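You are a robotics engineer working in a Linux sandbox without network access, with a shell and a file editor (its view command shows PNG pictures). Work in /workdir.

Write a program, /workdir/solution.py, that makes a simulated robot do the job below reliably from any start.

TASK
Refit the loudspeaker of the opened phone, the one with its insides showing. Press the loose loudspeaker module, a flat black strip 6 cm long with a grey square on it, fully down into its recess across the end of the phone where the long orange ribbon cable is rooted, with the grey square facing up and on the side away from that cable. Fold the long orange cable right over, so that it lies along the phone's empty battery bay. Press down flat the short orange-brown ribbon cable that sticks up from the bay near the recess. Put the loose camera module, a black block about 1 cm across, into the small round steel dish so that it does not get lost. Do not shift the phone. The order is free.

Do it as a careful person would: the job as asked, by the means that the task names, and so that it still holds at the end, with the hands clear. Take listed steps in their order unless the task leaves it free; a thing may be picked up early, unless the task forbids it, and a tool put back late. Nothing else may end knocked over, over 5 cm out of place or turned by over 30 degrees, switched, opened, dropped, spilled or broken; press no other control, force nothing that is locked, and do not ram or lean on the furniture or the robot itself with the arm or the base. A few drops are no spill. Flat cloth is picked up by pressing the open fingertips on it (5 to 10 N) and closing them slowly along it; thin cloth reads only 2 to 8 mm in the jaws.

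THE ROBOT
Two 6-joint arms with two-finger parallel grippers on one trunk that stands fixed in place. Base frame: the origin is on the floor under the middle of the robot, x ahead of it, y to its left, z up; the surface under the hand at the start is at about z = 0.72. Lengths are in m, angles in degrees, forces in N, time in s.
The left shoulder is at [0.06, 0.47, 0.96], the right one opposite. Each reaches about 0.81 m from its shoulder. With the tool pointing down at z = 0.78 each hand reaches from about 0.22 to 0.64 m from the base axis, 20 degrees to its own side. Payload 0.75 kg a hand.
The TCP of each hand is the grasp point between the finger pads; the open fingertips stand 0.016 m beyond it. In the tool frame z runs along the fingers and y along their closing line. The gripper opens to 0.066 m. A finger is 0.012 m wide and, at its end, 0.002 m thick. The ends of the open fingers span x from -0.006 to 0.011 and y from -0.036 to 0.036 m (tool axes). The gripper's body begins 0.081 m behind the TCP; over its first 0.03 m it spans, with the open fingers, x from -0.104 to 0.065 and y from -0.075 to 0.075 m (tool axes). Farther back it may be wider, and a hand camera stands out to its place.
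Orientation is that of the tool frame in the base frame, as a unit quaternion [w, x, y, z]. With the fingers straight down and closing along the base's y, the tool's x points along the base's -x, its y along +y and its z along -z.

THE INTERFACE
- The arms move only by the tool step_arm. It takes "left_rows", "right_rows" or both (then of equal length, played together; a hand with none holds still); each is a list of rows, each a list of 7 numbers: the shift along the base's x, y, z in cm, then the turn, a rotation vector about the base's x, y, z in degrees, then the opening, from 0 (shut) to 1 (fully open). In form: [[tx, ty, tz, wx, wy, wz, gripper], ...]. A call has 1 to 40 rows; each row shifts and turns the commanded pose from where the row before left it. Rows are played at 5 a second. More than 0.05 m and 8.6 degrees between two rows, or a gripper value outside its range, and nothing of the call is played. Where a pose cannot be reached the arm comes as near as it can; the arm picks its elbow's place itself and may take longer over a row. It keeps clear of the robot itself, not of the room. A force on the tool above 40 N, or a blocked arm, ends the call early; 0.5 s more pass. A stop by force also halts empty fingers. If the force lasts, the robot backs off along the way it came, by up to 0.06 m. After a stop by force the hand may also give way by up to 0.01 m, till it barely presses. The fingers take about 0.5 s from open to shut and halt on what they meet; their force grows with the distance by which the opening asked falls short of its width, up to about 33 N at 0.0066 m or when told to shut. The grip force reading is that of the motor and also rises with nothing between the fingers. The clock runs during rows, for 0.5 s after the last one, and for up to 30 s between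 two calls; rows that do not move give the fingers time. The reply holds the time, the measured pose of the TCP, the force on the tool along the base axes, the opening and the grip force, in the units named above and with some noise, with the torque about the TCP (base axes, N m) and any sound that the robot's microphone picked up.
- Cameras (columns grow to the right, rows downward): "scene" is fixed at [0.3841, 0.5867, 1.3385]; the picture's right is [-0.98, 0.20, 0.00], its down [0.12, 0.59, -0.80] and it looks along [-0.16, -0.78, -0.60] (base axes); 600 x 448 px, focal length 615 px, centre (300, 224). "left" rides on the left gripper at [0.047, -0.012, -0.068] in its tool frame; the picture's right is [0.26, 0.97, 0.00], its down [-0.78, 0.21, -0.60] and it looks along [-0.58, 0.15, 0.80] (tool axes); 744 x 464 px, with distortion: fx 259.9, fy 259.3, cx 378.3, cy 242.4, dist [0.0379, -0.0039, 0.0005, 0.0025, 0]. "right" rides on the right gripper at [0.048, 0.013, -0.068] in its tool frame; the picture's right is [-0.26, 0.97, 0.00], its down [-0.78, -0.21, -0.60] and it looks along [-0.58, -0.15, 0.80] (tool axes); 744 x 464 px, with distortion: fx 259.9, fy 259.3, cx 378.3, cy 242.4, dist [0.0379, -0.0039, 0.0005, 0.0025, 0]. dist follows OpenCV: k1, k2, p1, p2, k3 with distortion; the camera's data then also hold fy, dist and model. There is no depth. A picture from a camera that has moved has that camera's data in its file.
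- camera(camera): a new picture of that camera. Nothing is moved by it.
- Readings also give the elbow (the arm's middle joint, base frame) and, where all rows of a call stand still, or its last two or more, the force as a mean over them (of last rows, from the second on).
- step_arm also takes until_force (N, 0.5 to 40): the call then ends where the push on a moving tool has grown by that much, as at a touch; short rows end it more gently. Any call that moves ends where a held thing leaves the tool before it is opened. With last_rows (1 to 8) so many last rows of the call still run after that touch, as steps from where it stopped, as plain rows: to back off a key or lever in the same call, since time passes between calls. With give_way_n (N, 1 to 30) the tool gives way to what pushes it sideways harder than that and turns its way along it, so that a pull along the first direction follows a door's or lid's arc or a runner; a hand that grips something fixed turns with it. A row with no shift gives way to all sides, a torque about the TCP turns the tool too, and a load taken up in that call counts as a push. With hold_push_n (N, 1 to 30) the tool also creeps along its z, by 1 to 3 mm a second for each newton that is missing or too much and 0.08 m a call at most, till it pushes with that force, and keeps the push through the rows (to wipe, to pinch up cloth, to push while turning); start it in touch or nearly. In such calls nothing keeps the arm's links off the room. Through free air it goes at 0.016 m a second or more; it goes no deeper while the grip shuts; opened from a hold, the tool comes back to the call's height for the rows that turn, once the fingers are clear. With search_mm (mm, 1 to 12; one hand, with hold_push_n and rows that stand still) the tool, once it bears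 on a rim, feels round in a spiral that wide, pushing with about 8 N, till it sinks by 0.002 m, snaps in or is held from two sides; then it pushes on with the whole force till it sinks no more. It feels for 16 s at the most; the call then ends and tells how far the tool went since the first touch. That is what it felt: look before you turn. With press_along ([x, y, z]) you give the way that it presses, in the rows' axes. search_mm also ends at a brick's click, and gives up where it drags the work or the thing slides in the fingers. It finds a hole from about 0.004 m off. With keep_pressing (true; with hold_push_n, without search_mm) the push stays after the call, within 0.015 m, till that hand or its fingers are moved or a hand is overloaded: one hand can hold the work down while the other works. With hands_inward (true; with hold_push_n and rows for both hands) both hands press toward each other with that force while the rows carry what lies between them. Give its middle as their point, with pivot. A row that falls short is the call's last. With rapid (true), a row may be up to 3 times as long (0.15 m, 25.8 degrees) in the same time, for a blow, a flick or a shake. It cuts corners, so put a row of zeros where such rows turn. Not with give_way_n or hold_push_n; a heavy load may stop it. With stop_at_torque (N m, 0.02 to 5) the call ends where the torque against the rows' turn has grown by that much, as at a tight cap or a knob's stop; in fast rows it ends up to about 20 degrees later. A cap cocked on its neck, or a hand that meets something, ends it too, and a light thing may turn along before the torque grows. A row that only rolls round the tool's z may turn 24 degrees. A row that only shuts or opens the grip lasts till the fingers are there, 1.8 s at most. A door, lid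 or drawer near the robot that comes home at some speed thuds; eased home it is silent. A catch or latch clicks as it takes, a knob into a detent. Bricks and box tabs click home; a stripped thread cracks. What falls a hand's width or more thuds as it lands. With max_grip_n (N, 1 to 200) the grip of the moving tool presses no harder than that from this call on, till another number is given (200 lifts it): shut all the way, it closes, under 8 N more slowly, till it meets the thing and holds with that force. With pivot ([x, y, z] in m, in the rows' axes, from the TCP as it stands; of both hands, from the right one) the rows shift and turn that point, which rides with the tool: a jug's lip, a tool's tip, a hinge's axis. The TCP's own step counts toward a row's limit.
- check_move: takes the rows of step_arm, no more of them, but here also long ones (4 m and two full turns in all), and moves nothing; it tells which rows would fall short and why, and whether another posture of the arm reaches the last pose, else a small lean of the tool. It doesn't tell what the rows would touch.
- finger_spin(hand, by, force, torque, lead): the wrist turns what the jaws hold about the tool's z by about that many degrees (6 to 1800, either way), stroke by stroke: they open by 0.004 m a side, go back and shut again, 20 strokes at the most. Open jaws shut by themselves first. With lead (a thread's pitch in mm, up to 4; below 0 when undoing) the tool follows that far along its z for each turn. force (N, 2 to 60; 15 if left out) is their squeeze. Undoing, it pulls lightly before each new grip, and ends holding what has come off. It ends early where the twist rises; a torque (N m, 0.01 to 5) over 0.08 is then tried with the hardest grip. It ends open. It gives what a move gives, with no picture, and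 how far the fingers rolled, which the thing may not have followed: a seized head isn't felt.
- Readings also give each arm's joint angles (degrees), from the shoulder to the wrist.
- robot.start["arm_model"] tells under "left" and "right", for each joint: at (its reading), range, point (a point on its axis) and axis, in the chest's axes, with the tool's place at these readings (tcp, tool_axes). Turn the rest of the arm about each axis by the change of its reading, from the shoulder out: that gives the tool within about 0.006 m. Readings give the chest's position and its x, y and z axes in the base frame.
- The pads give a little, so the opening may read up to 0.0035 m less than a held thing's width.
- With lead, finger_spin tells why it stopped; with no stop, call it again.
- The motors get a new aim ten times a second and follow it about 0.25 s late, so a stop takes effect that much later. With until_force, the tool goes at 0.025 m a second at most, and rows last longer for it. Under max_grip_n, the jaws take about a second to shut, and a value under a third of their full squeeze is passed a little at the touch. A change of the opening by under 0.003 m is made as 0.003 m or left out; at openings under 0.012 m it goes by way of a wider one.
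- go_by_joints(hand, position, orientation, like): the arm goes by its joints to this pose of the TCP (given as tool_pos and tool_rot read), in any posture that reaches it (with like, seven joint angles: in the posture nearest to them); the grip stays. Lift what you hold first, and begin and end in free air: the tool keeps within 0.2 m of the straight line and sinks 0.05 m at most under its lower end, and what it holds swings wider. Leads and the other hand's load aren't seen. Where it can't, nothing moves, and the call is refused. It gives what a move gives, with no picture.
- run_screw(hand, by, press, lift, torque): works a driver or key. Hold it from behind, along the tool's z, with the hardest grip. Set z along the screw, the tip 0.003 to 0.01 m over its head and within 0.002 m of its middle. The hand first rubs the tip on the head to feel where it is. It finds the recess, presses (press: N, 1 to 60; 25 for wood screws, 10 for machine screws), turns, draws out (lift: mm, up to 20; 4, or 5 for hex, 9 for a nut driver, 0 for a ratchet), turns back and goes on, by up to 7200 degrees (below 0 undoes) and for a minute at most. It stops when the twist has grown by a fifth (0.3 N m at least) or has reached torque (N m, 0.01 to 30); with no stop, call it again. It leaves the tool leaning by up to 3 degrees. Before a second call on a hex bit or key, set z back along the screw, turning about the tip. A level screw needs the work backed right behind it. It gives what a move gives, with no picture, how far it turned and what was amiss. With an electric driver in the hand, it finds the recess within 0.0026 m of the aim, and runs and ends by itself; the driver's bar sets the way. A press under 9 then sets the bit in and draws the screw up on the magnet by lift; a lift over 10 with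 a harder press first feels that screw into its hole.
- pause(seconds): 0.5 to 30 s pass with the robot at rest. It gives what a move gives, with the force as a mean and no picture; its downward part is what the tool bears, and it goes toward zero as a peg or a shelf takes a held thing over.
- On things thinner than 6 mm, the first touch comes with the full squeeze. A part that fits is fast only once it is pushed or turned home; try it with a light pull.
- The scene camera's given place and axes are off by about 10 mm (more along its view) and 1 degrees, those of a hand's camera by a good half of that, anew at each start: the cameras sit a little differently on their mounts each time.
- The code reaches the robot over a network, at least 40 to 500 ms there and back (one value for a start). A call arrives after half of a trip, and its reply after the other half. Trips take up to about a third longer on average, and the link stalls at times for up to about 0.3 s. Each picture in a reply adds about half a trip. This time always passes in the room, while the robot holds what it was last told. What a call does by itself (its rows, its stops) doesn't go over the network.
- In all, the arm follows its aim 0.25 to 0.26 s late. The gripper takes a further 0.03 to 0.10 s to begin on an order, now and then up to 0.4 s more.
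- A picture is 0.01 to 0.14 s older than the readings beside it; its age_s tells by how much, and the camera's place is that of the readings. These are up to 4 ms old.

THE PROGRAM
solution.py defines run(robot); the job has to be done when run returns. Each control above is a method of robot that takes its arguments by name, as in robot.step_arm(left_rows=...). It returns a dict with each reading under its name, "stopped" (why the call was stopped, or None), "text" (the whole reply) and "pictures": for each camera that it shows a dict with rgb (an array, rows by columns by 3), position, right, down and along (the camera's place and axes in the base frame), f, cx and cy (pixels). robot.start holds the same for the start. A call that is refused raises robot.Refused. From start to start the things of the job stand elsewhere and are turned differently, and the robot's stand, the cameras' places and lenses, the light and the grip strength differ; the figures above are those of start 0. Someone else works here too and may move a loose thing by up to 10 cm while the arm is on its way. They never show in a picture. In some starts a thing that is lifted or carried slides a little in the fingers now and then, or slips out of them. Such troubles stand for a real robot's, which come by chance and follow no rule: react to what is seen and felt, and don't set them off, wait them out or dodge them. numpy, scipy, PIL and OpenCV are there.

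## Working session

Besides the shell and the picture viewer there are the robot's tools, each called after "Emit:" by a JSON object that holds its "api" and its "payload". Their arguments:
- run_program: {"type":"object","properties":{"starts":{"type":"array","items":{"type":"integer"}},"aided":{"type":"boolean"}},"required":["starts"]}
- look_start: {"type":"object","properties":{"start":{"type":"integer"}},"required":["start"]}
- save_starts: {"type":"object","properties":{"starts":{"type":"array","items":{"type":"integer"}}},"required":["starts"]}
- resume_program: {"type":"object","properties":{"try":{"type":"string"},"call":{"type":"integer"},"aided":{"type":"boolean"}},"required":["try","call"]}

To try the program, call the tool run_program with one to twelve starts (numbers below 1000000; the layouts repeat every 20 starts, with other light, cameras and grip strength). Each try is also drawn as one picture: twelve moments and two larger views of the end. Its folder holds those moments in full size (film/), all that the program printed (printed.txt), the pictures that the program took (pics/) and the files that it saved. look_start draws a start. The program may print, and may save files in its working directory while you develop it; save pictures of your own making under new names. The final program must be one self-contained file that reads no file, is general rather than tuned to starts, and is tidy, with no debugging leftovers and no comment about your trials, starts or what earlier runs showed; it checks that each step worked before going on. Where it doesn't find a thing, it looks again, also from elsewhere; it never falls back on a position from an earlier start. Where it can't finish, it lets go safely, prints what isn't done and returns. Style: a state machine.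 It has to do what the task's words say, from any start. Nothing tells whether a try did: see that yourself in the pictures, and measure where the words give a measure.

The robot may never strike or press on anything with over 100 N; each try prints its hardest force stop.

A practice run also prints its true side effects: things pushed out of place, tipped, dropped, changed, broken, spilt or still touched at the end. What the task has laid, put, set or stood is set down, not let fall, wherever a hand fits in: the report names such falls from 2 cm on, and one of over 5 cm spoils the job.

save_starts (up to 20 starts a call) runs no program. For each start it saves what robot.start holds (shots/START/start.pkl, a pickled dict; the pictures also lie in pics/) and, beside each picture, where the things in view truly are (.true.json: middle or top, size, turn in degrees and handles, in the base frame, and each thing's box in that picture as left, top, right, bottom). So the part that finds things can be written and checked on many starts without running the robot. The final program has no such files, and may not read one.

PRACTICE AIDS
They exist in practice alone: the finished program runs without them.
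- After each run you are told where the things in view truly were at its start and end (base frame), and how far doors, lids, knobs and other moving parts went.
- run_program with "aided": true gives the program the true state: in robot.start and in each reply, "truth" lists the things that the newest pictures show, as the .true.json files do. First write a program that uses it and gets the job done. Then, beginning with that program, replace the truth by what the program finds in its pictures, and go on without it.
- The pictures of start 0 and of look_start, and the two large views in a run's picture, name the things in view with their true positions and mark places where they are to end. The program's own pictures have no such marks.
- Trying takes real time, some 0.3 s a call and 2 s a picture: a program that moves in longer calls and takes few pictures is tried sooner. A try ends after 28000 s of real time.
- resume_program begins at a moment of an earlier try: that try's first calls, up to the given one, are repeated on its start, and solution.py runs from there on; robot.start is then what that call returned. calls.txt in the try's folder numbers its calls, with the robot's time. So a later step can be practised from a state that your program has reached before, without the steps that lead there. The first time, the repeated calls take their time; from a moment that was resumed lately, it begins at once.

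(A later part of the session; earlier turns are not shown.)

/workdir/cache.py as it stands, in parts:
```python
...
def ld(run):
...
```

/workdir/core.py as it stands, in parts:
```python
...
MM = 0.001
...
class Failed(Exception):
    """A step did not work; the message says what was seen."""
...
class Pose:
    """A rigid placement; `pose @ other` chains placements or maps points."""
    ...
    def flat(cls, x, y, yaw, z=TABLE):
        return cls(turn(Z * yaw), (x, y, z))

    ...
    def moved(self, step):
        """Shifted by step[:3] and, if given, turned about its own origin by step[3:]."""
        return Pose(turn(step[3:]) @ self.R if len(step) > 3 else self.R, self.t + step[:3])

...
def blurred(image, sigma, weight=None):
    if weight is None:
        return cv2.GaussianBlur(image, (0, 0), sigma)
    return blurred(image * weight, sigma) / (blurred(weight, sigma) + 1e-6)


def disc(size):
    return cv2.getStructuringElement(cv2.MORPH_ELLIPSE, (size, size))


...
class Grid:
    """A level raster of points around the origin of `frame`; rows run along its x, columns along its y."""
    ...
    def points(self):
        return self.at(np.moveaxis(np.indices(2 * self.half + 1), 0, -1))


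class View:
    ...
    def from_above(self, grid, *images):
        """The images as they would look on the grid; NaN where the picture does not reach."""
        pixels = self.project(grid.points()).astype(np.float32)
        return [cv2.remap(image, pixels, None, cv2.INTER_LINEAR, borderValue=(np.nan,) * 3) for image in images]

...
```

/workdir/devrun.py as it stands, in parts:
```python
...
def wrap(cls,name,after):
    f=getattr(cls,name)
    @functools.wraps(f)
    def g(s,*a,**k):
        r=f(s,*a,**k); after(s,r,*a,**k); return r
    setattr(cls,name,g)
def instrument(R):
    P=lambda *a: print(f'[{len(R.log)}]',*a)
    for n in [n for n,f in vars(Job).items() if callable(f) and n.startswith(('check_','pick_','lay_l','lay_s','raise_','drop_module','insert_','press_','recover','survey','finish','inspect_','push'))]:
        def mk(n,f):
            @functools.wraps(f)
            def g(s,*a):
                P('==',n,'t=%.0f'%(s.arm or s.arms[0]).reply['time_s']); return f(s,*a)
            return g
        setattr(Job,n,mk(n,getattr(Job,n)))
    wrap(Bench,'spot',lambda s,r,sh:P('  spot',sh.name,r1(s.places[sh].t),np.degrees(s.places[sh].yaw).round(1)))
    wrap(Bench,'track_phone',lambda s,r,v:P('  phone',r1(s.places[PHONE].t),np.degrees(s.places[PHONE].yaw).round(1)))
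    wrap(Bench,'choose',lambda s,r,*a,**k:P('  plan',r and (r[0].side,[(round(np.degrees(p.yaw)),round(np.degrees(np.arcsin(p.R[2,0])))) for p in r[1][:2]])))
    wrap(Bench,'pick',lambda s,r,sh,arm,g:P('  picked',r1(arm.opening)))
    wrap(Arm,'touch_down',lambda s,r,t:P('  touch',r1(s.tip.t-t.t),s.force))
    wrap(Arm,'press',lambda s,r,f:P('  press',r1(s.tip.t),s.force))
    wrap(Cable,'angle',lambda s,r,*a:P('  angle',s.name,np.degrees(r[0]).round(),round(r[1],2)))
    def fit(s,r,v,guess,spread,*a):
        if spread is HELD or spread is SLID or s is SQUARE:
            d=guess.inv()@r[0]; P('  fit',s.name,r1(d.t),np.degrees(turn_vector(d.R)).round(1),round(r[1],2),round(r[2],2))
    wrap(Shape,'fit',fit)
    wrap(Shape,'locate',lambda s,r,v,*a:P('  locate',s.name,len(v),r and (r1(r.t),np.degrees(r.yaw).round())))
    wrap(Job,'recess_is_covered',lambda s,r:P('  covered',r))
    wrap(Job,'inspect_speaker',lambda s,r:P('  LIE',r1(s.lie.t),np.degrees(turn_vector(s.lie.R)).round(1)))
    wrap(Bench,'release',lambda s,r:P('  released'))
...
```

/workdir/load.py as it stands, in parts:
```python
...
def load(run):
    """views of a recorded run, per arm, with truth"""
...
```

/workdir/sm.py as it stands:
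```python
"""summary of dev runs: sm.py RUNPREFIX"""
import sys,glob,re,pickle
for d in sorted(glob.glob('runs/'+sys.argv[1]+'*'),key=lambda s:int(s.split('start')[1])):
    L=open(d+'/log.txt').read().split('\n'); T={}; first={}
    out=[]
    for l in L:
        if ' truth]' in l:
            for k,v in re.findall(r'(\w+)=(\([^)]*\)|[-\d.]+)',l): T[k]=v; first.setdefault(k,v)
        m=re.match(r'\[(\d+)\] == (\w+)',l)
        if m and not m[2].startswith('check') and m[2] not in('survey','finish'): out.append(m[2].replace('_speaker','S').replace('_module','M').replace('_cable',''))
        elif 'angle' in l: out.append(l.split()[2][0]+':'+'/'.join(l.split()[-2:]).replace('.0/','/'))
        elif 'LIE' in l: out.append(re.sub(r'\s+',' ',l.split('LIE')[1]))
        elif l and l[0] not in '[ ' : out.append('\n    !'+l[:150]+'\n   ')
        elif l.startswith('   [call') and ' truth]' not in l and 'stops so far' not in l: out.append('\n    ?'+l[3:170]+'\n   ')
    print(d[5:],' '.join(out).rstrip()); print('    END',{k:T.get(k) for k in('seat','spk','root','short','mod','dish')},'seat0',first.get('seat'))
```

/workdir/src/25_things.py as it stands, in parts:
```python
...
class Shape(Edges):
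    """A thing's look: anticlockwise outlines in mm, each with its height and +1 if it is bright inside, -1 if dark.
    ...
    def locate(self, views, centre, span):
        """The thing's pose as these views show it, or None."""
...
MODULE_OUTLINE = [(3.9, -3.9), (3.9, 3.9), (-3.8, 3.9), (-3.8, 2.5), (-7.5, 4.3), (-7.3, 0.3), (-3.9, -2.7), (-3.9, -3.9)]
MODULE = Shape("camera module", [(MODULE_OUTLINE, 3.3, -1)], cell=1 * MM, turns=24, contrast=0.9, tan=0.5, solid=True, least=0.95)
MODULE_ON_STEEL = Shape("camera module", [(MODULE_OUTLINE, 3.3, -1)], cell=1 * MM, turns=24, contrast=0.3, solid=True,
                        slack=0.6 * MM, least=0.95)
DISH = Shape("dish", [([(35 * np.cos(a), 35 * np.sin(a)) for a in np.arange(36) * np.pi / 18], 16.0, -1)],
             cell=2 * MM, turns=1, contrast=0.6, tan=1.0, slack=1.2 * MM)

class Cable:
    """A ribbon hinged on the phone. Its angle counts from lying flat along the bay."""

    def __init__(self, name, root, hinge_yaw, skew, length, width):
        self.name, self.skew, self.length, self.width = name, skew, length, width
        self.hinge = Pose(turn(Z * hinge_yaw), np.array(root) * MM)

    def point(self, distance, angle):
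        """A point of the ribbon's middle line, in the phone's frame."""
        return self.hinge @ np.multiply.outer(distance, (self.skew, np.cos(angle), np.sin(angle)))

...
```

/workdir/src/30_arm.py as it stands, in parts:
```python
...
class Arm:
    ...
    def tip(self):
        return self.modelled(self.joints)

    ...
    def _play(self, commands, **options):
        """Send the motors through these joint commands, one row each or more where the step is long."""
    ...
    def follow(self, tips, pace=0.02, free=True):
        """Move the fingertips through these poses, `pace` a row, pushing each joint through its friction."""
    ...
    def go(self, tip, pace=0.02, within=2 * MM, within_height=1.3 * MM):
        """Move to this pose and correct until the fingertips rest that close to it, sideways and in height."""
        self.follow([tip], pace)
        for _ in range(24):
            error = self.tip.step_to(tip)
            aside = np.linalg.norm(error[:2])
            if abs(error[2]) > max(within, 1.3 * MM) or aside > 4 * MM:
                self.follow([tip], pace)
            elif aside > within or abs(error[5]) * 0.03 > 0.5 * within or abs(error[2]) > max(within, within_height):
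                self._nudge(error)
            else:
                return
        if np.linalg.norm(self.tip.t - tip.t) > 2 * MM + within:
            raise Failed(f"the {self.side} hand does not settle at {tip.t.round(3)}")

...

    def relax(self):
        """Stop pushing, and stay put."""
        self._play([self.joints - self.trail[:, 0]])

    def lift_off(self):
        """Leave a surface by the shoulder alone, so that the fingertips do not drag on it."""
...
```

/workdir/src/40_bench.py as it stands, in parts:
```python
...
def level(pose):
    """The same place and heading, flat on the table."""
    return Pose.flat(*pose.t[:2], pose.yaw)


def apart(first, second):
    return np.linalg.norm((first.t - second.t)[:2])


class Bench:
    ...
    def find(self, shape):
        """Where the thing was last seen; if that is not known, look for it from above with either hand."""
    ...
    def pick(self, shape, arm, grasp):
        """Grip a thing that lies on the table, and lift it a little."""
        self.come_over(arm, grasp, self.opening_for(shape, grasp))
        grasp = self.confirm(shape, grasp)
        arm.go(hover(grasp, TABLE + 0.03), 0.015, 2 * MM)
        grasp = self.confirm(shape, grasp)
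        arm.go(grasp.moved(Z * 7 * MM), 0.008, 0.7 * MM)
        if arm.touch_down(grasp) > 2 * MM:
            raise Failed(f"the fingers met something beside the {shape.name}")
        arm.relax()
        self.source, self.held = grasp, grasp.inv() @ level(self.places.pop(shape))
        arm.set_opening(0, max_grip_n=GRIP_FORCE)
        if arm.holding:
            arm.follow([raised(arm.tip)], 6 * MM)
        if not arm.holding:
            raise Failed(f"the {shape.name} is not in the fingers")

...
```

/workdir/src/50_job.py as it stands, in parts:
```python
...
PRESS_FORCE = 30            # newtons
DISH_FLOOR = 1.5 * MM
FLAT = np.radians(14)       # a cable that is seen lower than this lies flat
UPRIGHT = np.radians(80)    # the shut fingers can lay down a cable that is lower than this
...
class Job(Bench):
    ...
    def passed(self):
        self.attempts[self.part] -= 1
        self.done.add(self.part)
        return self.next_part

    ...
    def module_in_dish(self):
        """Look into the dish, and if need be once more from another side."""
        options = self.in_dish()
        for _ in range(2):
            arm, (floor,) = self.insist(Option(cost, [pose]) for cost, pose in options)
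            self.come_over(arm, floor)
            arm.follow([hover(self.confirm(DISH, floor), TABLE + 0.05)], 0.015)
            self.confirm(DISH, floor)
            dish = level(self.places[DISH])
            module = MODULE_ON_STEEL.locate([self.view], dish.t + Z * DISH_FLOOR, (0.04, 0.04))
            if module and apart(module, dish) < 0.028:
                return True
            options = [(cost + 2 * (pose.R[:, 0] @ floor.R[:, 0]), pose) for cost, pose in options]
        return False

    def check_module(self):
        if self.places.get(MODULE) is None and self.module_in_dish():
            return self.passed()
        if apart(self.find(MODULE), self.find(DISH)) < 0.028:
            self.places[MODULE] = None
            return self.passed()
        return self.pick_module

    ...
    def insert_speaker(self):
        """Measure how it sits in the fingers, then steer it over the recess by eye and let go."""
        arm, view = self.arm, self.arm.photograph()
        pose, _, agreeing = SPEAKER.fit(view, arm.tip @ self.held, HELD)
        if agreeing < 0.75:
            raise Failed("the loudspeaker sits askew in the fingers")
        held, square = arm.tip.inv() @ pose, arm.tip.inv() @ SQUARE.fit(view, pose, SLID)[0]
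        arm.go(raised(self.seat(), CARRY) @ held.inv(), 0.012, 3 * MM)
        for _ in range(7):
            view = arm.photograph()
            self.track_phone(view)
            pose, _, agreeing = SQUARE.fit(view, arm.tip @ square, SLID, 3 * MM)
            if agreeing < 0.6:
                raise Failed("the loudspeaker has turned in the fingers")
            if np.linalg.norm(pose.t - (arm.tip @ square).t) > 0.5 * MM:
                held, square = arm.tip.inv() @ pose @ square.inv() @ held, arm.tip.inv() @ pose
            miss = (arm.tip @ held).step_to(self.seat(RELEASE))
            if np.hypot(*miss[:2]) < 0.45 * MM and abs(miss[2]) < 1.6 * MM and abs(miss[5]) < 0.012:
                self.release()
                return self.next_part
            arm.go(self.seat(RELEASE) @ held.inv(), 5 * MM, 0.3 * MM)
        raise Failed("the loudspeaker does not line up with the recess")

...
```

View /workdir/v/m.png

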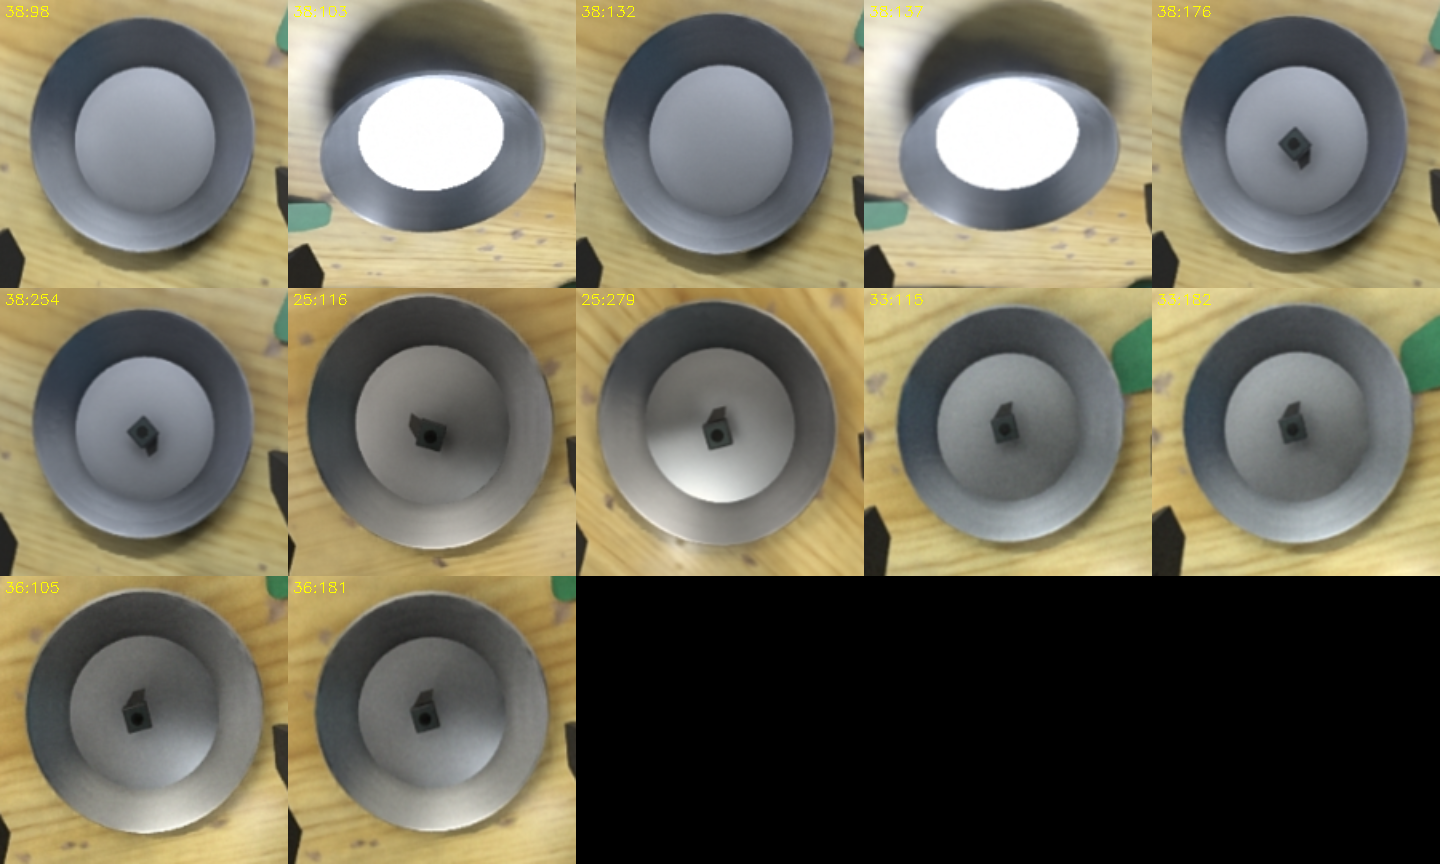

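```bash
cd /workdir && python3 - <<'E'
def sub(p,a,b):
    s=open(p).read(); assert a in s,(p,a); open(p,'w').write(s.replace(a,b))
p='src/30_arm.py'
sub(p,'''    def relax(self):
        """Stop pushing, and stay put."""
        self._play([self.joints - self.trail[:, 0]])

''','')
sub(p,'''        self.follow([tip], pace)
        for _ in range(24):
''','''        if np.linalg.norm(self.tip.t - tip.t) > 2 * MM:
            self.follow([tip], pace)
        for _ in range(24):
''')
sub(p,"if abs(error[2]) > max(within, 1.3 * MM) or aside > 4 * MM:","if abs(error[2]) > max(within, 1.3 * MM) or aside > 4 * MM or np.linalg.norm(error[3:]) > 0.05:")
sub('src/40_bench.py',"        arm.relax()\n","")
p='src/25_things.py'
sub(p,'''MODULE_ON_STEEL = Shape("camera module", [(MODULE_OUTLINE, 3.3, -1)], cell=1 * MM, turns=24, contrast=0.3, solid=True,
                        slack=0.6 * MM, least=0.95)
''','')
sub(p,'''

class Cable:''','''DISH_FLOOR, DISH_FLOOR_RADIUS = 1.5 * MM, 21 * MM


def dark_spot_in_dish(view, dish):
    """The area of the largest small dark spot on the dish's floor."""
    grid = Grid(dish.moved(Z * (DISH_FLOOR + 2 * MM)), 0.035, 0.035, 0.5 * MM)
    grey, clear = np.nan_to_num(view.from_above(grid, blurred(view.grey, 0.8), view.clear))
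    floor = np.linalg.norm((grid.points() - dish.t)[..., :2], axis=-1) < DISH_FLOOR_RADIUS
    dark = (grey < 0.7 * cv2.morphologyEx(grey, cv2.MORPH_CLOSE, disc(29))) & floor & (clear > 0.99)
    stats = cv2.connectedComponentsWithStats(cv2.morphologyEx(dark.astype(np.uint8), cv2.MORPH_OPEN, disc(7)))[2]
    return stats[1:, cv2.CC_STAT_AREA].max(initial=0) * grid.cell ** 2


class Cable:''')
p='src/50_job.py'
sub(p,"DISH_FLOOR = 1.5 * MM\n","")
sub(p,'''            dish = level(self.places[DISH])
            module = MODULE_ON_STEEL.locate([self.view], dish.t + Z * DISH_FLOOR, (0.04, 0.04))
            if module and apart(module, dish) < 0.028:
''','''            if dark_spot_in_dish(self.view, level(self.places[DISH])) > (5 * MM) ** 2:
''')
sub(p,'''        if apart(self.find(MODULE), self.find(DISH)) < 0.028:
            self.places[MODULE] = None
            return self.passed()
''','''        if apart(self.find(MODULE), self.find(DISH)) < 0.036:
            self.places[MODULE] = None
            raise Failed("it is not clear whether the camera module is in the dish")
''')
sub(p,"for _ in range(7):","for _ in range(10):")
sub(p,"if np.hypot(*miss[:2]) < 0.45 * MM and","if np.hypot(*miss[:2]) < 0.5 * MM and")
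sub('devrun.py',"    wrap(Cable,'angle'","    f=core.dark_spot_in_dish\n    def ds(v,d): r=f(v,d); P('  dark spot',round(r*1e6)); return r\n    core.dark_spot_in_dish=ds\n    wrap(Cable,'angle'")
sub('sm.py',"        elif 'LIE' in l:","        elif 'dark spot' in l: out.append('dish:'+l.split()[-1])\n        elif 'LIE' in l:")
sub('sm.py',"print('    END',{k:T.get(k) for k in('seat','spk','root','short','mod','dish')},'seat0',first.get('seat'))","print('    calls',len(pickle.load(open(d+'/rec.pkl','rb'))['log']))")
sub('sm.py',"        elif l and l[0] not in '[ ' :","        elif l=='All done.': out.append('DONE')\n        elif l and l[0] not in '[ ' :")
sub('sm.py',"and 'stops so far' not in l:","and 'stops so far' not in l and 'stopped in row' not in l:")
E
python3 build.py; cat > t32.py <<'E'
from cache import *
import re
for run in sys.argv[1:]:
    arms,views=ld(run); L=open(run+'/log.txt').read()
    for c,x,y in re.findall(r'\[(\d+)\]   spot dish \[\s*([-\d.]+)\s+([-\d.]+)',L):
        v=[v for v in views if v.call==int(c)][0]
        print(c,round(1e6*dark_spot_in_dish(v,Pose.flat(float(x)/1e3,float(y)/1e3,0))),end=' | ')
    print()
E
python3 t32.py runs/021_start38 runs/021_start25 runs/021_start33 runs/021_start36
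```

```text
96 0 | 98 0 | 101 0 | 103 0 | 130 0 | 132 0 | 135 0 | 137 0 | 166 10 | 174 90 | 176 88 | 252 89 | 254 89 | 
107 0 | 114 84 | 116 98 | 277 84 | 279 90 | 
105 70 | 113 84 | 115 87 | 180 87 | 182 85 | 
96 25 | 103 80 | 105 86 | 179 80 | 181 87 | 
```

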